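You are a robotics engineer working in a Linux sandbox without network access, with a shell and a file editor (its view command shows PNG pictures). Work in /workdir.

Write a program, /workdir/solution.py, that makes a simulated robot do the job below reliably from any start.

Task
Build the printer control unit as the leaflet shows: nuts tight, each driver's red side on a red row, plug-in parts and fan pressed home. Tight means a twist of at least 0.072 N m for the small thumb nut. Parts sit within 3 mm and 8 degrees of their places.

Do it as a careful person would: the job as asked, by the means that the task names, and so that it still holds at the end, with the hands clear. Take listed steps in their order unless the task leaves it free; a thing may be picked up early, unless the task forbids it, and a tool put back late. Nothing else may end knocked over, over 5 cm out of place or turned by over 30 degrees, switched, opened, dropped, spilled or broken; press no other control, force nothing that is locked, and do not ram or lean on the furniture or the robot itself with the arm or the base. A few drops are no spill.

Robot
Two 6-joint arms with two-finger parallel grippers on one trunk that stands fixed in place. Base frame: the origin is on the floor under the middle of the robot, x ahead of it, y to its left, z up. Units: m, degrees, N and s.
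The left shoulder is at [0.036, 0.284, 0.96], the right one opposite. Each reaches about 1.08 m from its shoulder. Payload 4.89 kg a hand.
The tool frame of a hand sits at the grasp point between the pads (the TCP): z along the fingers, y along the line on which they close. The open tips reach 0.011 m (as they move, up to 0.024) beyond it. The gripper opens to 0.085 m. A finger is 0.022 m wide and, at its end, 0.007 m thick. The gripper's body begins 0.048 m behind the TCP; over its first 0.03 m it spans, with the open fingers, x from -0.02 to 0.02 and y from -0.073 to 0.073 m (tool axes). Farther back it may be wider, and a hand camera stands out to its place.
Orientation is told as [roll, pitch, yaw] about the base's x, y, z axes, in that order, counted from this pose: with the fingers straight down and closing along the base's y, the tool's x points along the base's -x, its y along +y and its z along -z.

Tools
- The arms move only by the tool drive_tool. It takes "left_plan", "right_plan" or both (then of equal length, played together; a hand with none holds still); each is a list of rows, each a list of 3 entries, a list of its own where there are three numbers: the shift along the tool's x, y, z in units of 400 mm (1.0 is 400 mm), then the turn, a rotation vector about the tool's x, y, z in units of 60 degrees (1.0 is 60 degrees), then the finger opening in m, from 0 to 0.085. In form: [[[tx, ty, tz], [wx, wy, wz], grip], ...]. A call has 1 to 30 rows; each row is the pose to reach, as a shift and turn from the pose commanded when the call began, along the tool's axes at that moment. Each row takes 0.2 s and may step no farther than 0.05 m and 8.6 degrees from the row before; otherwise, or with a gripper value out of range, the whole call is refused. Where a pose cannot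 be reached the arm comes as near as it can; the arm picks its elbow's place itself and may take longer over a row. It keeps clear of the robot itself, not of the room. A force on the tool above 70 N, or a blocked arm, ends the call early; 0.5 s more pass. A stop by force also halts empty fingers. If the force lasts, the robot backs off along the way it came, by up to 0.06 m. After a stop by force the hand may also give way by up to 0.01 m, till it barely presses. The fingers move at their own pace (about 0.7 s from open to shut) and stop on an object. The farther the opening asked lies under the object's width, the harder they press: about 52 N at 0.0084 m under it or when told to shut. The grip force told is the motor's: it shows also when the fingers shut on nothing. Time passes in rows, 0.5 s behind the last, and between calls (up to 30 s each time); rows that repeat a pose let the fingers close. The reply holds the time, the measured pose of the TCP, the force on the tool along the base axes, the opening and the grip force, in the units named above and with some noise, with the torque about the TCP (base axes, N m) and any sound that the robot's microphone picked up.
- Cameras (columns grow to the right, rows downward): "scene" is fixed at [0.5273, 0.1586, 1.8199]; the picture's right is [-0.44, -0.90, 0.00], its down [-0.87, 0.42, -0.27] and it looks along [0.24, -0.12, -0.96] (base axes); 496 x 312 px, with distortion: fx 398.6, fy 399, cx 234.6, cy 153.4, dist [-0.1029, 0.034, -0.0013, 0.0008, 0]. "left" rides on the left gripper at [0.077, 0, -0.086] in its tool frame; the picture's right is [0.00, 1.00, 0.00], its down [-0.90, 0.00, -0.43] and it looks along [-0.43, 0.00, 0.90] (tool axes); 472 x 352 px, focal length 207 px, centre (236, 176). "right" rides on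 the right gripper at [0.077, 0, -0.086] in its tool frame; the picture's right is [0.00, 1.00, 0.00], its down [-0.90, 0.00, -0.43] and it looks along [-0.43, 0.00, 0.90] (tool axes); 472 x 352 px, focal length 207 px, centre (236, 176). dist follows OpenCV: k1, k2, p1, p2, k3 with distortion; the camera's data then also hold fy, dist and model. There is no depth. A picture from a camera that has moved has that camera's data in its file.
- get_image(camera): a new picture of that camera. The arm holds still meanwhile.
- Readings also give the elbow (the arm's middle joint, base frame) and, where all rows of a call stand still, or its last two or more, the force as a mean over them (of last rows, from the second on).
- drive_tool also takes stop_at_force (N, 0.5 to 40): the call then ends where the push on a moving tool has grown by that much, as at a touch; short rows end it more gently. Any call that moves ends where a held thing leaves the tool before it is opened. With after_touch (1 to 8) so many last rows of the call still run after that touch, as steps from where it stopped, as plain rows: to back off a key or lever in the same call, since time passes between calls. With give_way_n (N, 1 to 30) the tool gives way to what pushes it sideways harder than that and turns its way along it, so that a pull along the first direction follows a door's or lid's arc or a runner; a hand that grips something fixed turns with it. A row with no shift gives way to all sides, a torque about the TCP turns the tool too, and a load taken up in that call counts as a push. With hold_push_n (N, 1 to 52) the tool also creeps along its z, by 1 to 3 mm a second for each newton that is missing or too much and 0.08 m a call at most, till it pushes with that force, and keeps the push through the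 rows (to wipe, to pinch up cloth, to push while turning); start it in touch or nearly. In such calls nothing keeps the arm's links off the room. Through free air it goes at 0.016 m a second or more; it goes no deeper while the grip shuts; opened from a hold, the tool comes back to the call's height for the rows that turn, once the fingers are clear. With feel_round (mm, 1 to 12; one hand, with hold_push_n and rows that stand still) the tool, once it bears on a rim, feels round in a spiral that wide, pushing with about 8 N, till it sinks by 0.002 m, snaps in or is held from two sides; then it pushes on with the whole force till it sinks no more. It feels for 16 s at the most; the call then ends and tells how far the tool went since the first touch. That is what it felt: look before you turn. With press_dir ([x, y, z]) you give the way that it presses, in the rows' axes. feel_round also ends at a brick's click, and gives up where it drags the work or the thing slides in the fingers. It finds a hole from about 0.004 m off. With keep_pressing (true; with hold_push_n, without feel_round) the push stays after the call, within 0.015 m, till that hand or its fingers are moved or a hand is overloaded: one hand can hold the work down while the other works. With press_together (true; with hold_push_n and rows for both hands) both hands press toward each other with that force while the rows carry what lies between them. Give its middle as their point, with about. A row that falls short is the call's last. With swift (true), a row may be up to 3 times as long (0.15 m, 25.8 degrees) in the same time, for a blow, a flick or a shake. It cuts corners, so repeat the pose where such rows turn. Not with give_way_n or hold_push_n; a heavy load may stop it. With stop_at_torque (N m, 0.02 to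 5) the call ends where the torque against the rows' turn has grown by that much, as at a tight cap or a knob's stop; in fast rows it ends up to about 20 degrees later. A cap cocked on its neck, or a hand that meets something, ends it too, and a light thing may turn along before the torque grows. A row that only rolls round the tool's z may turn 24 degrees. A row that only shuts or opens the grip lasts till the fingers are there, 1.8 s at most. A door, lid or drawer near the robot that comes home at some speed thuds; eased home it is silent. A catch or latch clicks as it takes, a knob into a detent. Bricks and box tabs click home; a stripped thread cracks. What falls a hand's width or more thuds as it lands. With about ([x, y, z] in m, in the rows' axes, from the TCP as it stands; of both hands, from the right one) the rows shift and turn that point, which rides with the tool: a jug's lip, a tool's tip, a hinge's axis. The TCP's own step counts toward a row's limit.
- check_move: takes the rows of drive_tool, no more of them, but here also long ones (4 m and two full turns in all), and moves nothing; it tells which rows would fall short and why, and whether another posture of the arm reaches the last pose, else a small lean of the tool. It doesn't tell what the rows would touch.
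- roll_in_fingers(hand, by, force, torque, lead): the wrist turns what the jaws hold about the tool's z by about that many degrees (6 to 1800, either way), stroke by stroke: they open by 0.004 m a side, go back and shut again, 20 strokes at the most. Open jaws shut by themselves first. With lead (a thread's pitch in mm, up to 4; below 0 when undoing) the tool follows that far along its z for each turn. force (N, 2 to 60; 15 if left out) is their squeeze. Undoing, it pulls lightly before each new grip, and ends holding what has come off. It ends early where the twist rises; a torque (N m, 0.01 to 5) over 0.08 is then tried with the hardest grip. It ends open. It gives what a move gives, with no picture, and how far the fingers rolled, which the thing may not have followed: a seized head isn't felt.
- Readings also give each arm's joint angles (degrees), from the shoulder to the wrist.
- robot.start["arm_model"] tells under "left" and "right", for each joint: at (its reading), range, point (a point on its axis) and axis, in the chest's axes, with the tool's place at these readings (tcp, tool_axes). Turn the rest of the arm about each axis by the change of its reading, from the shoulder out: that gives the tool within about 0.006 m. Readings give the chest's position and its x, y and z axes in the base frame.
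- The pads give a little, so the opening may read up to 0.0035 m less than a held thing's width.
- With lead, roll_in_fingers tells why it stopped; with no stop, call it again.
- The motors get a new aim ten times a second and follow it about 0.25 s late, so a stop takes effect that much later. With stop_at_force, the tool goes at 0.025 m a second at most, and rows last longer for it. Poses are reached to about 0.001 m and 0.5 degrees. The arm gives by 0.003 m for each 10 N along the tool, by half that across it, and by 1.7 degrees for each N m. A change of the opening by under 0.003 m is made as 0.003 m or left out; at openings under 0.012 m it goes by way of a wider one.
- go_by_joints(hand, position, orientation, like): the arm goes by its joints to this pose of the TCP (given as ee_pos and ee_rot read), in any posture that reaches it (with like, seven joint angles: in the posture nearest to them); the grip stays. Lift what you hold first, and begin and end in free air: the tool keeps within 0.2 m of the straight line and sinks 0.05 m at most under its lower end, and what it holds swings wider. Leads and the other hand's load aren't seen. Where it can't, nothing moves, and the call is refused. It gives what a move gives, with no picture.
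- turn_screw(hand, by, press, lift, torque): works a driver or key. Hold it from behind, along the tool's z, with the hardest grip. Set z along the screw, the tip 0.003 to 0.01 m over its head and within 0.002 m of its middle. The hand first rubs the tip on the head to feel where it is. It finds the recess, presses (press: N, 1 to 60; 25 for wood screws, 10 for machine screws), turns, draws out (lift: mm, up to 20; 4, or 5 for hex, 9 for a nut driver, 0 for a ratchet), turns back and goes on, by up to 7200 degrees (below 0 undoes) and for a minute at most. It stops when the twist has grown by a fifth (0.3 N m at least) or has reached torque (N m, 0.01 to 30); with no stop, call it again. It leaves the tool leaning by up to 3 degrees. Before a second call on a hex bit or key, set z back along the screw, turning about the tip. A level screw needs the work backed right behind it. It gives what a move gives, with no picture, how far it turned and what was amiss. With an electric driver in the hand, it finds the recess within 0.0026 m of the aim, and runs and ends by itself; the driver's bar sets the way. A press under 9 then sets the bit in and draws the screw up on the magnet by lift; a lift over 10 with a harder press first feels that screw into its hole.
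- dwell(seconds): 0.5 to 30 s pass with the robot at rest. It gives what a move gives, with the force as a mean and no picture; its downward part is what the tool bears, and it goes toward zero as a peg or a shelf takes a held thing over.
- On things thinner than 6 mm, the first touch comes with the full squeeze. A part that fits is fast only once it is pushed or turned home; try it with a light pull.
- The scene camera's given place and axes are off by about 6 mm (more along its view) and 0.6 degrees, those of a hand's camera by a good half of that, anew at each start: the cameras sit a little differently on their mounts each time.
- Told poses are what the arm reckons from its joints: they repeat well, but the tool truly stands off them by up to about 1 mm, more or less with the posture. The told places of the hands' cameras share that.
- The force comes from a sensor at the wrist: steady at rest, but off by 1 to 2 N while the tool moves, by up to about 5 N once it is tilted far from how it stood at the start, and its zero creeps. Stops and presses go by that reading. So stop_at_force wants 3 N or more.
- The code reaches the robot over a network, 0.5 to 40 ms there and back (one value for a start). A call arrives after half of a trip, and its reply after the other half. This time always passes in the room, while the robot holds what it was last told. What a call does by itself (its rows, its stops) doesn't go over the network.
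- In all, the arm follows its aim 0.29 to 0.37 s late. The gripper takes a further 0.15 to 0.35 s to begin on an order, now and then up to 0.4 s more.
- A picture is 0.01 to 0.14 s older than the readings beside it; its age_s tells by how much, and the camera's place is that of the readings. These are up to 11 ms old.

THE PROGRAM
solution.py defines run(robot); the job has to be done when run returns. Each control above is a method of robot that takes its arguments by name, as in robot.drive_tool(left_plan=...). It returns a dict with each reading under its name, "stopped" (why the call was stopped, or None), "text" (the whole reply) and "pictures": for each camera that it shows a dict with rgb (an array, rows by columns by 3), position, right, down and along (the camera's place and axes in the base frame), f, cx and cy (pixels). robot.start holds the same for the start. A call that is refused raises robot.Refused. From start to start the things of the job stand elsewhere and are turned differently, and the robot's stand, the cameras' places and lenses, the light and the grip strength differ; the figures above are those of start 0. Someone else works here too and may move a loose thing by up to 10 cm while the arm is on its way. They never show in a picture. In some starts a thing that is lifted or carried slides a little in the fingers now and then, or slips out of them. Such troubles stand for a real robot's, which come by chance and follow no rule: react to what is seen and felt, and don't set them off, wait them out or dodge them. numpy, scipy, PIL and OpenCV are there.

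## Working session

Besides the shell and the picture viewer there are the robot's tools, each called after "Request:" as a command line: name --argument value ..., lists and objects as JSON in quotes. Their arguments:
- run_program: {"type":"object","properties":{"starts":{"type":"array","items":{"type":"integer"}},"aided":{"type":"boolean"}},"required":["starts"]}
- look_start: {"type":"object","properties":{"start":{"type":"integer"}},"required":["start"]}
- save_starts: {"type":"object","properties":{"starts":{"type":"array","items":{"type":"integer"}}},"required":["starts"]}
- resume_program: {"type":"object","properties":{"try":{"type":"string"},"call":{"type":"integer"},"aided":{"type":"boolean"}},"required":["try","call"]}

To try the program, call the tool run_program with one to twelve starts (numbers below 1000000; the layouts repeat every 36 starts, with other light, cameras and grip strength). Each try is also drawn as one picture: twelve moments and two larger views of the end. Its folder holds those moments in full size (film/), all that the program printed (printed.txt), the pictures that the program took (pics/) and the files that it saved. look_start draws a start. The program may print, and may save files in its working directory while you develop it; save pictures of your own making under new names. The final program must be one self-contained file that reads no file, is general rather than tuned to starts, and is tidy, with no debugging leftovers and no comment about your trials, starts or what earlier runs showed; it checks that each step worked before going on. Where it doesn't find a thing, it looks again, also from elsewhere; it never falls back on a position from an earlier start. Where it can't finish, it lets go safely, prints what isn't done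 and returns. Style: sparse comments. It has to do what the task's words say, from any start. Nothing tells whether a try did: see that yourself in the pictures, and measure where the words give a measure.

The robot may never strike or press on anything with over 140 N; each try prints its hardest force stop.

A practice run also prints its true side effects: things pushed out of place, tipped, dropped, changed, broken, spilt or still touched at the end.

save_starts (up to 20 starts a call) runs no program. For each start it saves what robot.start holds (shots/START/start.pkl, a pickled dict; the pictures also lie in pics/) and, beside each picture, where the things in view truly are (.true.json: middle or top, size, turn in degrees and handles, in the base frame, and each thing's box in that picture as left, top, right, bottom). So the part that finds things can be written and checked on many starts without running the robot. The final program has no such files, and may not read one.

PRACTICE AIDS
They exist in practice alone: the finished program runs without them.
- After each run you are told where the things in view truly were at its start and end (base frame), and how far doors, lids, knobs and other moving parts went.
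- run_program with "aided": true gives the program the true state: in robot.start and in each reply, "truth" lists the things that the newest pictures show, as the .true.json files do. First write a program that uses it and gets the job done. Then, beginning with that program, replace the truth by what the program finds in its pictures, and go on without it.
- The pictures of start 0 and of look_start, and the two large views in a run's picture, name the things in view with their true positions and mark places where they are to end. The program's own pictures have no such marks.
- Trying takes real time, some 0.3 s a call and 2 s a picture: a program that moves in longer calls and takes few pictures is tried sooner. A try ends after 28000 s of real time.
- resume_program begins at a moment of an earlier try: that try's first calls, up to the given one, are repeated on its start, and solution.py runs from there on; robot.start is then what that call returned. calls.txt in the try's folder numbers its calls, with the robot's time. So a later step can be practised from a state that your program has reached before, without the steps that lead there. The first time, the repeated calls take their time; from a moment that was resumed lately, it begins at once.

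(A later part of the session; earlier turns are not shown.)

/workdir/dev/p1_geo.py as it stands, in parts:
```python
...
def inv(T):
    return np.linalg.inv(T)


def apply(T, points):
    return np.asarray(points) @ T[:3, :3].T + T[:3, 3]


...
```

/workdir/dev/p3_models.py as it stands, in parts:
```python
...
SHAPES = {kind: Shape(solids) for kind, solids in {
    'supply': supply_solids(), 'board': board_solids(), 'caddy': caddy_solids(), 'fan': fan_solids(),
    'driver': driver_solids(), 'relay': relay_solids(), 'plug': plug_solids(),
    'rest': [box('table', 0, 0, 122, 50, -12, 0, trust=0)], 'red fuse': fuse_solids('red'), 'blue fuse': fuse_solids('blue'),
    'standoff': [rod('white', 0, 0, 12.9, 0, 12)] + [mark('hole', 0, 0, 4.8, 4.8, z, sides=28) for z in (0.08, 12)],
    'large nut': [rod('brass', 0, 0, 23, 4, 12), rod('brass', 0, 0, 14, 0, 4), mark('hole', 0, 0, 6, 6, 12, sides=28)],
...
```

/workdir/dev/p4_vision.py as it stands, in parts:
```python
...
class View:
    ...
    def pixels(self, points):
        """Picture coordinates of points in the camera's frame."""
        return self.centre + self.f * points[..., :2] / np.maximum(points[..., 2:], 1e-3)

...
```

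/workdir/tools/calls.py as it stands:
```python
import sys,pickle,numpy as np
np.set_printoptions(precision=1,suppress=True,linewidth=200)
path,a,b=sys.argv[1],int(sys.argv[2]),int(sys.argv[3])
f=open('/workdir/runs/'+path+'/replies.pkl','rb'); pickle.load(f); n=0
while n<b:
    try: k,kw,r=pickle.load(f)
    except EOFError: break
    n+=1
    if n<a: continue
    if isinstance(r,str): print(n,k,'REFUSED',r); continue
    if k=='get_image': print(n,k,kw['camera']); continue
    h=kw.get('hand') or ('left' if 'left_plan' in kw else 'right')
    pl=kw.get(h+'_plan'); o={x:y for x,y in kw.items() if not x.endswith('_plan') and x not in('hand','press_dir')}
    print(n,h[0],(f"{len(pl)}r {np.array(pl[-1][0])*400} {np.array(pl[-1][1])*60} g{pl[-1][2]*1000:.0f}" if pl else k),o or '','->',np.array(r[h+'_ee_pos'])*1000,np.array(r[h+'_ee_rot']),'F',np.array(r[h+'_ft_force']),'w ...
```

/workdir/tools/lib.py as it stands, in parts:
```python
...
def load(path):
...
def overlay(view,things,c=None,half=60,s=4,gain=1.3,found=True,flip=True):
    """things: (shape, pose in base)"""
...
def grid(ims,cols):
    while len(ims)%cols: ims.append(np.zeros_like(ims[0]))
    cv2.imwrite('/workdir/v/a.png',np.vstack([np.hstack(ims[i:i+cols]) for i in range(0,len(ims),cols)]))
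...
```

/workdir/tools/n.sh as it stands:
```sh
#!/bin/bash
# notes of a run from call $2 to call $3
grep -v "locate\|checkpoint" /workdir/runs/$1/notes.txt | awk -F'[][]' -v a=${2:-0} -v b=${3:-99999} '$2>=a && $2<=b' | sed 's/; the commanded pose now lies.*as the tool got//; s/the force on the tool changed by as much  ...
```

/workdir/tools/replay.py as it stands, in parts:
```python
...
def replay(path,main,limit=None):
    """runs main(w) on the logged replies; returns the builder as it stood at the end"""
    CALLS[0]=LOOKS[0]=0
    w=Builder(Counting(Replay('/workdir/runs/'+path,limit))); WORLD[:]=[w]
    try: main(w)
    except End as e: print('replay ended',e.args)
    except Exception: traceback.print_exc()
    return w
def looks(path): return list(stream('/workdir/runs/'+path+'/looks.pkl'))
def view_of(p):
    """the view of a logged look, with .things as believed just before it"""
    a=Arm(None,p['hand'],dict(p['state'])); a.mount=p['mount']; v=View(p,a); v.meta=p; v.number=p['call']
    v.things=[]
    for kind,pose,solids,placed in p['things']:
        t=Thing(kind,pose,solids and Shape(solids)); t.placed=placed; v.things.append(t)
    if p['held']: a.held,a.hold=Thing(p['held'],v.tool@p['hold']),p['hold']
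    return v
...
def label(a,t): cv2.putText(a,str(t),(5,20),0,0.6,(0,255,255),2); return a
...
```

```bash
cd /workdir && cat dev/p4_vision.py
```

```text
# ---------------------------------------------------------------- seeing

OPPONENT = np.array([[0.3, 0.59, 0.11], [0.7, -0.7, 0], [0.4, 0.4, -0.8]], np.float32)
HUES = {  # middle and half width in degrees, least saturation
    'red': (357, 14, 0.13), 'blue': (220, 24, 0.19), 'green': (143, 32, 0.11), 'warm': (47, 15, 0.13), 'orange': (23, 10, 0.15)}
EXPLAINED = {  # the colours that may show a sign
    'red': ('red', 'orange'), 'blue': ('blue',), 'green': ('green',), 'orange': ('orange', 'red', 'brass'),
    'warm': ('yellow', 'brass', 'pins', 'gold', 'orange'), 'bright': ('white', 'steel', 'pale', 'case', 'gold')}


def edge_channels():
    """For each pair of inner and outer colour, the mix of channels that steps down across their edge."""
    value = LOOK_OF @ OPPONENT.T
    step = value[:, None] - value[None]
    coloured = np.linalg.norm(step[..., 1:], axis=-1) > 30
    coloured[TINT['hole']] = coloured[:, TINT['hole']] = False
    channel = unit(step * np.where(coloured[..., None], (0.15, 1, 1), (1, 0, 0)))
    unsigned = ~coloured & (np.abs(step[..., 0]) < 50)
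    channel[unsigned] = (1, 0, 0)
    return channel, unsigned


CHANNEL, UNSIGNED = edge_channels()


def ramp(value, low, high):
    return np.clip((value - low) / (high - low), 0, 1)


def neutral(rgb):
    """The picture with its commonest tint made grey."""
    some = rgb[::4, ::4].reshape(-1, 3)
    some = some[(some.min(1) > 45) & (some.max(1) < 245)]
    cast, ratio = np.zeros(3), np.log(some / some.mean(1, keepdims=True))
    for width in (0.25, 0.12, 0.06, 0.04):
        grey = np.linalg.norm(ratio - cast, axis=1) < width
        cast = np.median(ratio[grey], 0) if grey.sum() > 50 else cast
    return np.minimum(rgb * np.exp(cast.max() - cast).astype(np.float32), 255)


def streak(degrees, half=18):
    end = np.round(half * np.array([np.cos(degrees * DEG), np.sin(degrees * DEG)])).astype(int)
    return cv2.line(np.zeros((2 * half + 1,) * 2, np.uint8), (half - end).tolist(), (half + end).tolist(), 1)


class View:
    """A picture from a hand's camera."""

    def __init__(self, picture, arm):
        rgb = neutral(picture['rgb'].astype(np.float32))
        self.rgb, self.image = rgb.round().astype(np.uint8), rgb @ OPPONENT.T
        self.f, self.centre = picture['f'], np.array([picture['cx'], picture['cy']]) - 0.5
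        self.size = np.array(self.rgb.shape[1::-1])
        told = Rotation.from_matrix(np.stack([picture[k] for k in ('right', 'down', 'along')], 1)).as_matrix()
        self.arm, self.tool = arm, frame(arm.pose[:3, 3], told @ CAMERA[:3, :3].T)
        self.gripper = gripper(round(max(arm.width, 0), 1))

    @property
    def pose(self):
        return self.tool @ self.arm.mount

    def pixels(self, points):
        """Picture coordinates of points in the camera's frame."""
        return self.centre + self.f * points[..., :2] / np.maximum(points[..., 2:], 1e-3)

    def project(self, points):
        return self.pixels(apply(inv(self.pose), points))

    def rays(self, uv):
        return unit(np.concatenate([(uv - self.centre) / self.f, np.ones_like(uv[..., :1], float)], -1))

    def on_plane(self, uv, z):
        pose = self.pose
        ray = self.rays(np.asarray(uv, float)) @ pose[:3, :3].T
        return pose[:3, 3] + ray * (np.expand_dims(z, -1) - pose[2, 3]) / np.minimum(ray[..., 2:], -1e-3)

    def within(self, uv, margin=2):
        return ((uv >= margin) & (uv <= self.size - 1 - margin)).all(-1)

    @staticmethod
    def sample(image, uv):
        uv = uv.astype(np.float32)
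        return cv2.remap(image, uv[..., 0], uv[..., 1], cv2.INTER_LINEAR)

    def painted(self, things, step=3):
        """The colour that these shapes, posed in the base frame, give each pixel; -1 where there is none."""
        uv = np.mgrid[1:self.size[1]:step, 1:self.size[0]:step][::-1].transpose(1, 2, 0)
        depth, tint = first_hit([(shape, inv(self.pose) @ T) for shape, T in things], self.rays(uv.reshape(-1, 2)))
        tint = np.where(np.isfinite(depth), tint, -1).reshape(uv.shape[:2]).repeat(step, 0).repeat(step, 1)
        return np.pad(tint, (0, 2), 'edge')[:self.size[1], :self.size[0]]

    def discount(self, things):
        """Lets the colours that these shapes explain speak neither for nor against anything else."""
        def near(mask):
            return cv2.dilate(mask.astype(np.uint8), np.ones((7, 7), np.uint8)) > 0

        tint, hue = self.painted(things, 2), self.hsv[0]
        laminate = (tint == TINT['pcb']) & (self.signs[SIGNS.index('green')] > 127)
        for sign, colours in EXPLAINED.items():
            explained, shown = near(np.isin(tint, [TINT[colour] for colour in colours])), self.signs[SIGNS.index(sign)]
            if sign == 'green' and laminate.any():
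                explained |= near(tint == TINT['pcb']) & (hue > np.percentile(hue[laminate], 70) - 15)
            shown[explained] = np.minimum(shown[explained], 110)
        vars(self).pop('evidence', None)
        self.blobs.cache_clear()

    def hsv(self):
        return cv2.split(cv2.cvtColor(cv2.GaussianBlur(self.rgb.astype(np.float32), (0, 0), 0.6), cv2.COLOR_RGB2HSV))

    def free(self):
        """Mask of the pixels that the hand leaves free."""
        return (self.painted([(self.gripper, self.tool)]) < 0).astype(np.float32)

    def signs(self):
        """For each of SIGNS, how much each pixel shows it, from 0 to 255."""
        hue, saturation, value = self.hsv
        strength = saturation * value / (value / 4 + 90)
        vivid, maps = ramp(strength, 0.2, 0.4), []
        for middle, half, least in HUES.values():
            tinted = strength * ramp(np.abs((hue - middle + 180) % 360 - 180), half + 4, half - 3)
            nearby = cv2.dilate(tinted, np.ones((5, 5), np.uint8))
            maps.append(ramp(tinted, least, least + 0.2) * ramp(tinted / (nearby + 1e-3), 0.35, 0.7))
        light = self.image[..., 0]
        filled = np.where(self.free > 0, light, np.median(light[self.free > 0]))
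        ground = cv2.medianBlur(np.clip(filled, 0, 255).astype(np.uint8), 51).astype(np.float32)
        smooth = cv2.medianBlur(light.astype(np.uint8), 3)
        around = np.max([cv2.morphologyEx(smooth, cv2.MORPH_OPEN, streak(a)) for a in range(0, 180, 15)], 0).astype(np.float32)
        bright = ramp((light - around) / np.clip(np.minimum(0.7 * around + 15, 255 - around), 25, None), 0.12, 0.45) * (1 - vivid)
        dark = ramp(1 - light / (ground + 1), 0.15, 0.5)
        odd = ramp(np.abs(light - ground) / (ground + 20), 0.03, 0.25) * (1 - vivid)
        return (np.array(maps + [bright, dark, odd]) * self.free * 255).astype(np.uint8)

    def evidence(self):
        """The signs, one above the other. Glare counts a little for any colour, and orange for its neighbours."""
        share = np.eye(len(SIGNS), dtype=np.float32)
        share[:5, SIGNS.index('bright')] = 0.35
        share[[SIGNS.index('red'), SIGNS.index('warm')], SIGNS.index('orange')] = 0.45
        return np.minimum(np.tensordot(share, self.signs, 1), 255).astype(np.uint8).reshape(-1, self.size[0])

    @functools.lru_cache(maxsize=72)
    def blobs(self, sign):
        """Patches that show a sign: the pixels of each."""
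        mask = (self.signs[SIGNS.index(sign)] > 127).astype(np.uint8)
        mask = cv2.morphologyEx(mask, cv2.MORPH_CLOSE, np.ones((3, 3), np.uint8))
        count, labels, stats, _ = cv2.connectedComponentsWithStats(mask)
        return [np.argwhere(labels == k)[:, ::-1] for k in range(1, count) if stats[k, 4] >= 12]

    def shows(self, point, radius=0.0):
        """Whether a ball lies in the free part of the picture."""
        seen = apply(inv(self.pose), point) + radius * np.array([(0, 0, 0), X, -X, Y, -Y])
        uv = self.pixels(seen)
        return bool(self.within(uv).all() and self.sample(self.free, uv[None]).min() > 0.5)


def first_hit(things, rays):
    """Depth and colour that rays from the camera meet; things are (shape, pose in the camera)."""
    depth, tint = np.full(len(rays), np.inf), np.zeros(len(rays), int)
    for shape, T in things:
        centre = apply(T, shape.centre)
        some = np.flatnonzero(centre @ centre - (rays @ centre) ** 2 < shape.radius ** 2)
        if len(some):
            d, solid = shape.cast(inv(T)[:3, 3], rays[some] @ T[:3, :3])
            nearer = d < depth[some]
            depth[some[nearer]], tint[some[nearer]] = d[nearer], shape.tint[solid[nearer]]
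    return depth, tint


def skin_counts(shape, poses, view):
    """What each patch of the shape's skin counts in this view, for each pose."""
    _, normals, tint, counts = shape.skin
    sight = np.einsum('nij,ni->nj', poses[:, :3, :3], view.pose[:3, 3] - poses[:, :3, 3]) - shape.centre
    counts, bright = counts[(sight @ DIRECTIONS.T).argmax(1)], tint == TINT['white']
    counts[:, bright] *= ramp(poses[:, 2, :3] @ normals[bright].T, 0.1, 0.5)
    return counts


def agreement(shape, poses, views):
    """For each pose, the area in mm2 whose colour agrees less the area where it doesn't, and their sum."""
    points, _, tint, _ = shape.skin
    score, area = np.zeros((2, len(poses)))
    for view in views:
        T = (inv(view.pose) @ poses).astype(np.float32)
        seen = T[:, :3, :3] @ points.T + T[:, :3, 3:]
        scale = np.float32(view.f) / np.maximum(seen[:, 2], np.float32(1e-3))
        u, v = (seen[:, k] * scale + np.float32(view.centre[k]) for k in (0, 1))
        counts = skin_counts(shape, poses, view) * cv2.remap(view.free, u, v, cv2.INTER_NEAREST)
        rows = np.clip(v, 0, view.size[1] - 1) + SIGN_OF[tint] * view.size[1]
        shown = cv2.remap(view.evidence, u, rows.astype(np.float32), cv2.INTER_LINEAR) / np.float32(255)
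        score, area = score + 2 * (counts * (shown - BAR_OF[tint])).sum(1), area + counts.sum(1)
    return score, area


def climb(shape, T, views, spreads, rounds=5, count=48, along=np.eye(4)):
    """Random search round a pose for the best agreement; spreads are in mm and degrees, along the given axes."""
    spreads, random = np.array(spreads) * np.repeat((MM, DEG), 3), np.random.default_rng(1)
    for scale in 0.65 ** np.arange(rounds):
        steps = random.normal(size=(count, 6)) * spreads * scale @ np.kron(np.eye(2), along[:3, :3].T)
        steps[0] = 0
        poses = np.tile(T, (count, 1, 1))
        poses[:, :3, :3] = Rotation.from_rotvec(steps[:, 3:]).as_matrix() @ T[:3, :3]
        poses[:, :3, 3] = apply(T, shape.centre) + steps[:, :3] - poses[:, :3, :3] @ shape.centre
        score, area = agreement(shape, poses, views)
        T = poses[score.argmax()]
    return T, score.max(), score.max() / max(area[score.argmax()], 1)


def find_edges(view, shape, T, others, reach):
    """Looks for the shape's outline within reach pixels of where the pose T (in the camera) puts it."""
    points, out, solid, weight = shape.outline(inv(T)[:3, 3], (1.6 if shape.radius < 0.04 else 3) / view.f)
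    seen = apply(T, points)
    uv = view.pixels(seen)
    normal = unit(view.pixels(apply(T, points + out * 1e-4)) - uv)
    keep = view.within(uv, reach + 2) & (seen[:, 2] > 0.02)
    points, solid, weight, seen, uv, normal = (a[keep] for a in (points, solid, weight, seen, uv, normal))
    things, distance, inner = [(shape, T)] + others, np.linalg.norm(seen, axis=1), shape.tint[solid]
    depth_in, tint_in = first_hit(things, view.rays(uv - normal * 0.7))
    depth_out, outer = first_hit(things, view.rays(uv + normal * 1.0))
    keep = (tint_in == inner) & (outer != inner) & (depth_out > distance - 3 * MM) & (depth_in > distance - 6 * MM)
    if shape is not view.gripper:
        for side in BOTH:
            keep &= np.isinf(first_hit([(view.gripper, inv(view.arm.mount))], view.rays(uv + normal * side))[0])
    points, weight, uv, normal, inner, outer = (a[keep] for a in (points, weight, uv, normal, inner, outer))
    if not len(points):
        return points, uv, normal, weight, weight
    offsets = np.arange(-reach - 2, reach + 2.1, 0.5)
    profile = view.sample(view.image, uv[:, None] + normal[:, None] * offsets[:, None])
    profile = (profile * CHANNEL[inner, outer][:, None]).sum(-1).astype(np.float32)
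    slope = cv2.filter2D(profile, -1, np.array([[0.1, 0.25, 0.2, 0, -0.2, -0.25, -0.1]], np.float32))
    slope = np.where(UNSIGNED[inner, outer][:, None], np.abs(slope), slope)
    left, mid, right = slope[:, 2:-4], slope[:, 3:-3], slope[:, 4:-2]
    score = np.where((mid >= left) & (mid > right), mid, 0) * np.exp(-(offsets[3:-3] / reach) ** 2)
    best, row = score.argmax(1), np.arange(len(points))
    left, mid, right = left[row, best], mid[row, best], right[row, best]
    offset = offsets[3:-3][best] + 0.25 * (right - left) / np.maximum(2 * mid - left - right, 1e-6)
    strength = np.where(score[row, best] > 0, mid, 0)
    offset = np.where(strength > 0, offset, 0)
    return points, uv + normal * offset[:, None], normal, weight, strength ** 2 / (strength ** 2 + 6 ** 2)


class Fit:
    """Least squares on outlines.

    Each term is (view, shape, pose in that camera as a function of x, other things in the base frame).
    x has a zero-mean prior with the given spreads. quality is the share of the outline that was found.
    """

    def __init__(self, terms, spreads, reaches):
        def errors(x):
            return np.concatenate([((view.pixels(apply(pose(x), f[0])) - f[1]) * f[2]).sum(1)
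                                   for (view, _, pose, _), f in zip(terms, found)])

        x = np.zeros(len(spreads))
        for reach in reaches:
            found = [find_edges(view, shape, pose(x), [(s, inv(view.pose) @ T) for s, T in others], reach)
                     for view, shape, pose, others in terms]
            weight, clear = (np.concatenate([f[k] for f in found]) for k in (3, 4))
            error, step = errors(x), np.zeros(len(x))
            J = np.stack([(errors(x + change * 1e-3) - error) / 1e-3 for change in np.diag(spreads)], 1)
            for scale in reach * np.array([1, 0.6, 0.4, 0.3, 0.25]):
                w = weight * clear / (1 + ((error + J @ step) / scale) ** 2) ** 2
                step = -np.linalg.solve(J.T @ (J * w[:, None]) + np.eye(len(x)), J.T @ (w * error) + x / spreads)
            x = x + step * spreads
        self.x, self.support = x, (weight * clear * np.exp(-errors(x) ** 2 / 0.8)).sum()
        self.length = max(weight.sum(), 10)
        self.quality = self.support / self.length


def refine(shape, T, views, spreads, others=(), pivot=None, reaches=(4, 2.5, 2)):
    """Fits a pose to the outline. spreads, in mm and degrees, count along and about the pivot's axes."""
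    pivot = frame(apply(T, shape.centre)) if pivot is None else pivot
    rest = inv(pivot) @ T

    def moved(start):
        return lambda x: start @ frame(x[:3], rot(x[3:])) @ rest

    fit = Fit([(view, shape, moved(inv(view.pose) @ pivot), others) for view in views],
              np.array(spreads) * np.repeat((MM, DEG), 3), reaches)
    fit.pose = moved(pivot)(fit.x)
    return fit
```

```bash
cd /workdir && python3 tools/calls.py 022_start18 451 462 | cut -c1-200; python3 tools/calls.py 022_start18 487 491 | cut -c1-200;  tools/n.sh 022_start23 491 680 130 | grep -v "press \|descent"
```

```text
451 r 16r [  52.8 -369.6  -91.7] [  0.1  -0.1 -15.1] g0  -> [ 601.2 -440.3  930.2] [-0.1  0.3  0.1] F [0.9 0.7 0.3] w0.0 t 1473.9  
452 l 17r [-244.  -288.2  118.9] [-5.3  1.7 87.3] g85  -> [844.3 151.3 811. ] [  2.3   4.4 -87.3] F [-0.9 -1.1 -0.1] w85.1 t 1478.7  
453 get_image left
454 l 7r [ 6.5 -1.4 17. ] [-1.9 -9.4 -0.2] g19  -> [843.6 158.9 794.4] [  4.6  -5.1 -87.8] F [-0.5 -1.1  0.8] w19.5 t 1511.8  
455 l 1r [-0.  0.  0.] [-0.  0.  0.] g19  -> [843.6 158.9 794.4] [  4.6  -5.1 -87.8] F [-0.5 -0.9  0.5] w19.5 t 1512.7  
456 l 6r [ 0.2 -0.4 17.8] [ 0.3  0.1 -0.2] g19 {'stop_at_force': 4} -> [844.1 158.2 776.1] [  4.1  -5.  -87.7] F [-0.9 -0.6  0.5] w19.5 t 1514.5  
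457 l 1r [-0.  0.  0.] [-0.  0. -0.] g0  -> [844.  158.2 776.1] [  4.1  -5.  -87.8] F [-0.7 -0.4  0.3] w5.6 t 1516.0  
458 l 6r [ -0.8   0.6 -26.9] [ 0. -0. -0.] g0 {'stop_at_force': 6} -> [842.5 159.6 803.1] [  4.   -5.1 -87.7] F [-0.8 -0.9 -1. ] w5.6 t 1518.4  
459 l 21r [-161.5 -105.7  -24.7] [  0.6   7.  -71.8] g0  -> [741.4  -4.8 843.1] [ -0.1  -0.1 -15.4] F [-6.8  0.5 17.3] w5.1 t 1523.3  
460 l 1r [0. 0. 0.] [ 0.  0. -0.] g0  -> [741.1  -5.3 842.6] [ -0.2   0.1 -15.4] F [-7.  -1.2 17. ] w5.1 t 1524.2  
461 l 13r [ 30.2 110.8  60.1] [-0. -0.  0.] g0  -> [743.  110.3 780.3] [ -0.1   0.  -15.5] F [-1.9 -1.9 13.4] w5.1 t 1527.7  
462 l 7r [ 0.  0. 20.] [ 0. -0. -0.] g0 {'stop_at_force': 4} -> [743.1 110.7 780.2] [  0.    0.2 -15.6] F [-1.1 -1.5  1.6] w5.1 t 1528.7 stopped in row 2 (left ha 
487 l 28r [ 187.5 -279.  -135.8] [   2.1   -0.5 -120.2] g85  -> [600.  440.8 928.5] [-0.1 -0.1 -0.2] F [-1.  -0.6 -0.2] w85.1 t 1612.1  
488 r 22r [-138.4  518.3  139.2] [  0.9   1.9 -90.5] g85  -> [738.8  78.4 791. ] [ 0.7  1.4 90.4] F [0.2 0.7 0.3] w85.1 t 1617.2  
489 get_image right
490 r 15r [-41.4   3.1  17.1] [ 1. -2. 34.] g32  -> [737.5 118.7 781. ] [-1.6 -0.7 56.4] F [ 2.7 -2.1 15.1] w32.8 t 1621.4  
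491 r 3r [ -0.   0. -30.] [ 0. -0.  0.] g32  -> [734.8 118.9 802.7] [-0.8 -0.4 56.4] F [0.7 0.7 0.5] w31.7 t 1622.7  
[491] === slot 13 red fuse
[498] grip width 19.3 of 19.2
[513] grip width 17.9 of 18.3
[517] hold red fuse 85 q 0.38 0.38 6 moved [ 0.32 -0.01  0.11] [-0.   0.3  0. ]
[521] handover touched False early -0.5 width 5.6 of 5.2 [-2.3  0.3  2.3] [1.1 1.3 2. ]
[526] hold red fuse 86 q 0.02 0.31 46 moved [ 0.06 -0.01  3.04] [ 0.   8.1 -0. ]
[528] hold red fuse 87 q 0.44 0.44 6 moved [-0.    0.01 -0.  ] [-0. -0.  0.]
[530] hold red fuse 88 q 0.3 0.3 6 moved [ 0.04 -0.    0.01] [ 0.  0. -0.]
[533] touch red fuse -2.2 rise 6.9 [-0.4  0.3]
[538] touch red fuse 0.0 rise 4.5 [-0.8 -0.4]
[542]   pushed: rise -8.9 [-2.6  0.4  2.7]
[545]    caught [-2.7  2.  -0.8]
[550] probe red fuse 8.1
[556] SETBACK red fuse Setback('it is not home') fill
[560] SETBACK red fuse Missing('it is not to be seen') pick
[574] grip width 6.4 of 5.2
[578] SETBACK red fuse Setback('it is stuck') lift
[589] grip width 22.1 of 21.7
[603] grip width 19.3 of 19.2
[617] grip width 17.9 of 18.3
[621] hold red fuse 101 q 0.47 0.47 6 moved [ 0.47 -0.02  0.06] [ 0.  -0.5  0. ]
[621] SETBACK red fuse Setback('it has slid too far into the fingers to be passed on') hand_over
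[635] grip width 17.9 of 18.3
[638] hold red fuse 103 q 0.42 0.42 6 moved [ 0.45 -0.02  0.06] [ 0.  -0.5  0. ]
[638] SETBACK red fuse Setback('it has slid too far into the fingers to be passed on') hand_over
[652] grip width 17.9 of 18.3
[655] hold red fuse 105 q 0.32 0.32 6 moved [ 0.57 -0.02  0.18] [0.  0.3 0. ]
[659] handover touched False early -0.6 width 5.3 of 5.2 [-1.5  0.3  3. ] [0.2 1.1 1.4]
[664] hold red fuse 106 q 0.01 0.26 46 moved [ 4.05 -0.    0.03] [ 0. -8. -0.]
[666] hold red fuse 107 q 0.22 0.22 6 moved [ 0.1  -0.    0.02] [-0.  0.  0.]
[668] hold red fuse 108 q 0.07 0.33 46 moved [3.4  0.   8.84] [-0.  -0.8  0. ]
[670] hold red fuse 109 q 0.0 0.42 46 moved [ 4.02 -0.    3.05] [ 0.  -0.1 -0. ]
[672] hold red fuse 110 q 0.52 0.52 6 moved [ 0.3  -0.01  0.09] [ 0.   0.1 -0. ]
[672] SETBACK red fuse Setback('it does not keep still in the fingers') aim
[678] === slot 14 blue fuse
```

```bash
cd /workdir && tools/n.sh 022_start23 762 1165 130 | grep -v "descent"
```

```text
[762] === slot 16 plug
[769] grip width 21.3 of 21.0
[781] grip width 16.0 of 15.9
[785] hold plug 122 q 0.4 0.4 6 moved [-0.44  0.01 -0.1 ] [-0.   0.4  0. ]
[789] handover touched False early 0.1 width 16.0 of 15.9 [-1.1  1.5  2.7] [-0.3  1.4  2.7]
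[794] hold plug 123 q 0.43 0.43 6 moved [-1.55  0.03 -0.5 ] [-0.   0.2  0. ]
[796] hold plug 124 q 0.5 0.5 6 moved [-0.34  0.05 -0.15] [-0.   1.2  0. ]
[798] hold plug 125 q 0.48 0.48 6 moved [-0.16  0.03 -0.03] [ 0. -0. -0.]
[801] touch plug 2.2 rise 8.7 [-0.8  0. ]
[806] touch plug 0.0 rise 6.2 [-0.8  0.5]
[807]    press 25 [-8.   1.9 24.7] 0 826.8
[808]    |  ['heard: snap']
[808]    press 50 [-10.6   4.1  47.7] 1 813.7
[810]   pushed: rise -6.9 [-2.5 -2.   1.1]
[815] probe plug 0.4
[816]    press 25 [-6.7  4.1 24.5] 0 826.1
[817]    press 50 [-9.7  5.9 48.5] 0 825.9
[819] pressed 0.4 [-0.8  0.3  2.5]
[820] === slot 17 relay
[827] grip width 16.0 of 14.8
[830] hold relay 127 q 0.28 0.28 6 moved [ 0.84 -0.01  0.37] [ 0.   0.1 -0. ]
[834] handover touched False early 0.0 width 16.0 of 14.8 [-1.7  2.1  2.2] [-1.   1.1  2.9]
[840] hold relay 128 q 0.16 0.44 46 moved [ 2.43 -0.   -3.52] [  0.  -11.1   0. ]
[842] hold relay 129 q 0.43 0.43 6 moved [-0.72  0.   -0.29] [-0.   0.7  0. ]
[844] hold relay 130 q 0.37 0.37 6 moved [-0.08  0.   -0.18] [-0.   1.4  0. ]
[848] touch relay -2.2 rise 9.3 [ 1.8 -0.3]
[852] touch relay 0.0 rise 7.0 [1.2 0.4]
[853]    |  ['the left tool went since the first touch: [0.0017, -0.0009, 0.0]']
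[854]   felt: rise 7.1
[857]    caught [-0.9  2.5  0.6]
[860] hold relay 131 q 0.41 0.41 6 moved [-0.82  0.01 -0.25] [-0.  -0.1  0. ]
[862] hold relay 132 q 0.43 0.43 6 moved [-0.59  0.   -0.24] [ 0.   0.3 -0. ]
[864] touch relay -2.2 rise 7.0 [ 0.8 -0.2]
[867] touch relay 0.0 rise 7.0 [ 1.1 -0.2]
[868]    | stopped in row 3: it sank and bears again, or is held from two sides ['the left tool went since the first touch: [-0.00
[868]   felt: rise 7.3
[871]    caught [-1.1  4.1  2.1]
[876] probe relay 7.5
[877]    press 25 [-1.1 -6.  25.6] 0 839.1
[878]    press 50 [-4.8 -3.2 50.5] 0 838.9
[879]    press 52 [-1.7 -3.1 51.7] 0 839.0
[880]    press 62 [-2.5  0.2 58.3] 0 839.0
[882] pressed 7.5 [-0.1 -1.   4. ]
[897] SETBACK relay Setback('it is not home') fill
[911] gone relay
[921] gone relay
[942] SETBACK relay Missing('it is not to be seen') pick
[948] gone relay
[966] SETBACK relay Missing('it is not to be seen') pick
[982] gone relay
[1013] grip width 16.5 of 14.8
[1016] hold relay 182 q 0.56 0.56 6 moved [1.02 0.   0.62] [ 0.  -1.6  0. ]
[1018] hold relay 183 q 0.64 0.64 6 moved [-0.33  0.01  0.18] [ 0.  -1.7  0. ]
[1020] hold relay 184 q 0.66 0.66 6 moved [-0.24  0.   -0.07] [ 0.  -0.1  0. ]
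[1024] touch relay -2.2 rise 4.4 [0.3 0.2]
[1029] touch relay 0.0 rise 7.1 [-0.1  0. ]
[1030]    |  ['the right tool went since the first touch: [0.0014, -0.0025, -0.0001]']
[1031]   felt: rise 6.7
[1034]    caught [-0.   2.8  0.4]
[1037] hold relay 185 q 0.56 0.56 6 moved [ 0.44 -0.03  0.51] [-0.  -2.7  0. ]
[1039] hold relay 186 q 0.63 0.63 6 moved [-0.69 -0.02 -0.07] [-0.  -0.9  0. ]
[1042] touch relay -2.2 rise 6.2 [ 0.5 -0.8]
[1045] touch relay 0.0 rise 6.9 [0.5 0.3]
[1046]    |  ['the right tool went since the first touch: [-0.0058, 0.0064, 0.0]']
[1047]   felt: rise 6.7
[1050]    caught [-0.5  0.5 -0.7]
[1053] hold relay 187 q 0.61 0.79 6 moved [ 0.78 -0.03  0.05] [ 0.  -3.8 -0. ]
[1055] hold relay 188 q 0.64 0.81 6 moved [-1.14  0.01 -0.98] [-0.  -6.5  0. ]
[1057] hold relay 189 q 0.69 0.69 6 moved [0.05 0.   0.02] [-0. -0.  0.]
[1060] touch relay -2.2 rise 4.4 [ 1.7 -0.1]
[1064] touch relay 0.0 rise 7.8 [2.7 0.7]
[1065]    |  ['the right tool went since the first touch: [-0.0056, -0.0032, -0.0011]']
[1066]   felt: rise 6.9
[1069]    caught [-1.4  2.6  0. ]
[1070] SETBACK relay Setback('it does not go in') insert
[1084] grip width 16.0 of 16.2
[1087] hold relay 191 q 0.74 0.74 6 moved [-0.09 -0.01  0.23] [-0.   1.7  0. ]
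[1092] handover touched False early 0.7 width 15.1 of 14.8 [-0.1  3.2 -0.5] [-2.2 -0.6  5.2]
[1097] hold relay 192 q 0.49 0.49 6 moved [1.12 0.   0.59] [ 0.  -1.1 -0. ]
[1099] hold relay 193 q 0.36 0.36 6 moved [-0.48 -0.    0.07] [ 0.  -1.2 -0. ]
[1101] touch relay 2.2 rise 7.2 [ 0.4 -0.2]
[1106] touch relay 0.0 rise 7.2 [ 0.1 -0.4]
[1107]    |  ['the left tool went since the first touch: [-0.0012, 0.0001, -0.0039]']
[1108]   felt: rise 3.1
[1109]    press 25 [-6.2  1.5 24.8] 0 827.4
[1110]    |  ['heard: snap']
[1110]    press 50 [-10.4   4.9  49.7] 1 821.8
[1112]   pushed: rise -2.4 [-9.8  1.7  2.6]
[1117] probe relay 0.5
[1118]    press 25 [-5.6  3.7 24. ] 0 832.1
[1119]    press 50 [-8.6  5.9 49.5] 0 831.9
[1121] pressed 0.4 [-0.6  0.2  2.8]
[1122] === slot 18 fan
[1129] grip width 5.9 of 5.5
[1133] hold fan 195 q 0.62 0.62 6 moved [-1.16  0.18  0.78] [-0.3 -0.3 -0.3]
[1137] handover touched False early -0.4 width 40.0 of 40.0 [0.3 1.2 0.8] [-1.9  2.5  2.2]
[1142] hold fan 196 q 0.54 0.54 6 moved [2.4  0.05 1.77] [-0.1 -0.6  0.3]
[1144] hold fan 197 q 0.58 0.58 6 moved [-0.02 -0.01  0.19] [-0.   0.1  0.2]
[1146] touch fan -2.2 rise 6.7 [-0.  -0.4]
[1151] touch fan 0.0 rise 1.2 [-1.1 -0.2]
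[1152]    press 25 [-4.1  2.6 24.3] 0 839.8
[1153]    |  ['heard: snap']
[1153]    press 50 [-8.2  4.  48.9] 1 838.3
[1155]   pushed: rise -0.7 [-4.6  1.1  1.2]
[1160] probe fan 0.1
[1161]    press 25 [-5.4  3.8 23.5] 0 848.1
[1162]    press 50 [-7.9  5.9 50.7] 0 848.0
[1164] pressed 0.1 [-1.3  1.   3.7]
[1165] memory MB 407 cpu 378
```

```bash
cd /workdir && cat > tools/caught.py <<'E'
import sys,pickle,re,glob,numpy as np
np.set_printoptions(precision=1,suppress=True,linewidth=200)
for run in sys.argv[1:]:
    R=[]; f=open(f'runs/{run}/replies.pkl','rb'); pickle.load(f)
    while True:
        try: k,kw,r=pickle.load(f)
        except EOFError: break
        if isinstance(r,dict): r.pop('pictures',None)
        R.append((k,kw,r))
    kind=None
    for l in open(f'runs/{run}/notes.txt'):
        if '=== slot' in l: kind=l.split(None,4)[4].strip()
        if 'caught [' in l:
            n=int(l[1:l.index(']')]); h='left' if 'left_plan' in R[n-1][1] else 'right'
            print(run[-7:],n,kind,l.split('caught')[1].strip(),'Fz',np.array([R[i][2][h+'_ft_force'][2] for i in range(n-4,n)]))
E
python3 tools/caught.py 022_start4 022_start18 022_start23 022_start30; cat runs/02[02]*/notes.txt | grep "rolled" | grep -v None | sed 's/^\[[0-9]*\] //; s/\[.*//' | awk '{printf "%s %s; ", $2, $4}'
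```

```text
_start4 191 nut [-2.3  5.   0.3] Fz [0.2 0.4 0.3 0.2]
_start4 217 nut [-1.7  3.2  0.9] Fz [0.9 0.6 0.7 0.6]
_start4 244 nut [-2.1  5.6  1.1] Fz [-0.4  1.   0.5  0.8]
_start4 270 nut [-2.8  2.7  0.4] Fz [ 0.7  0.2 -0.1  0.4]
start18 124 nut [-2.3  2.2  0.6] Fz [0.8 1.1 0.9 0.1]
start18 158 nut [-3.5  4.2  2.4] Fz [0.5 0.5 0.  0.2]
start18 199 nut [-1.9  2.9  0.6] Fz [1.4 0.7 1.  0.9]
start18 238 nut [-4.9  2.8  1.5] Fz [0.8 1.1 1.1 0.4]
start23 226 nut [-3.4  1.6 -1.1] Fz [ 0.3 -0.3 -0.5 -0.2]
start23 252 nut [-6.2 -0.1 -2.8] Fz [0.9 0.4 0.7 0.6]
start23 278 nut [-3.5  2.5  0. ] Fz [0.7 0.5 0.  0.2]
start23 307 nut [-3.5  3.3  0.5] Fz [1.  0.9 0.8 0.3]
start23 545 red fuse [-2.7  2.  -0.8] Fz [2.7 3.6 3.1 3. ]
start23 857 relay [-0.9  2.5  0.6] Fz [3.4 3.4 4.  3.5]
start23 871 relay [-1.1  4.1  2.1] Fz [1.6 0.8 1.2 0.3]
start23 1034 relay [-0.   2.8  0.4] Fz [1.2 1.8 3.  2.5]
start23 1050 relay [-0.5  0.5 -0.7] Fz [-1.1 -1.  -0.4 -0.6]
start23 1069 relay [-1.4  2.6  0. ] Fz [2.3 1.4 3.3 2.6]
start30 159 nut [-3.4  2.7  0.3] Fz [ 0.5  0.4  0.5 -0.1]
start30 185 nut [-3.6  2.7 -0.5] Fz [0.4 0.2 0.5 0.2]
start30 226 nut [-2.3  2.9  0.2] Fz [ 0.3  0.1  0.4 -0.2]
start30 267 nut [-0.6 -0.1 -0.5] Fz [0.3 1.2 0.1 0.2]
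start30 272 nut [-2.5  5.   2.6] Fz [1.9 2.2 2.3 2.4]
2161.0 twist; 2151.0 twist; 2150.0 twist; 2176.0 twist; 2150.0 twist; 2151.0 twist; 2151.0 twist; 751.0 twist; 766.0 twist; 740.0 twist; 741.0 twist; 740.0 twist; 741.0 twist; 741.0 twist; 741.0 twist; 752.0 twist; 752.0 twist; 742.0 twist; 742.0 twist; 752.0 twist; 767.0 twist; 550.0 force; 751.0 twist; 
```

```bash
cd /workdir && python3 - <<'E'
exec(open('tools/replay.py').read())
ims=[]
for run,calls in (('022_start23',range(820,845)),('022_start23',range(1008,1019)),('022_start23',range(1076,1098))):
    for p in looks(run):
        if p['call'] in calls:
            v=view_of(p)
            if p['held']: T=v.tool@p['hold']
            else:
                r=[t for t in v.things if t.kind=='relay']
                if not r: continue
                T=r[0].pose
            c=v.pixels(apply(inv(v.pose)@T,SHAPES['relay'].centre))
            ims+= [label(np.vstack([overlay(v,[(SHAPES['relay'],T)],half=40,s=4,found=False),overlay(v,[],c=c,half=40,s=4)]),p['call'])]
grid(ims[:10],5)
E
```

```text
(no output)
```

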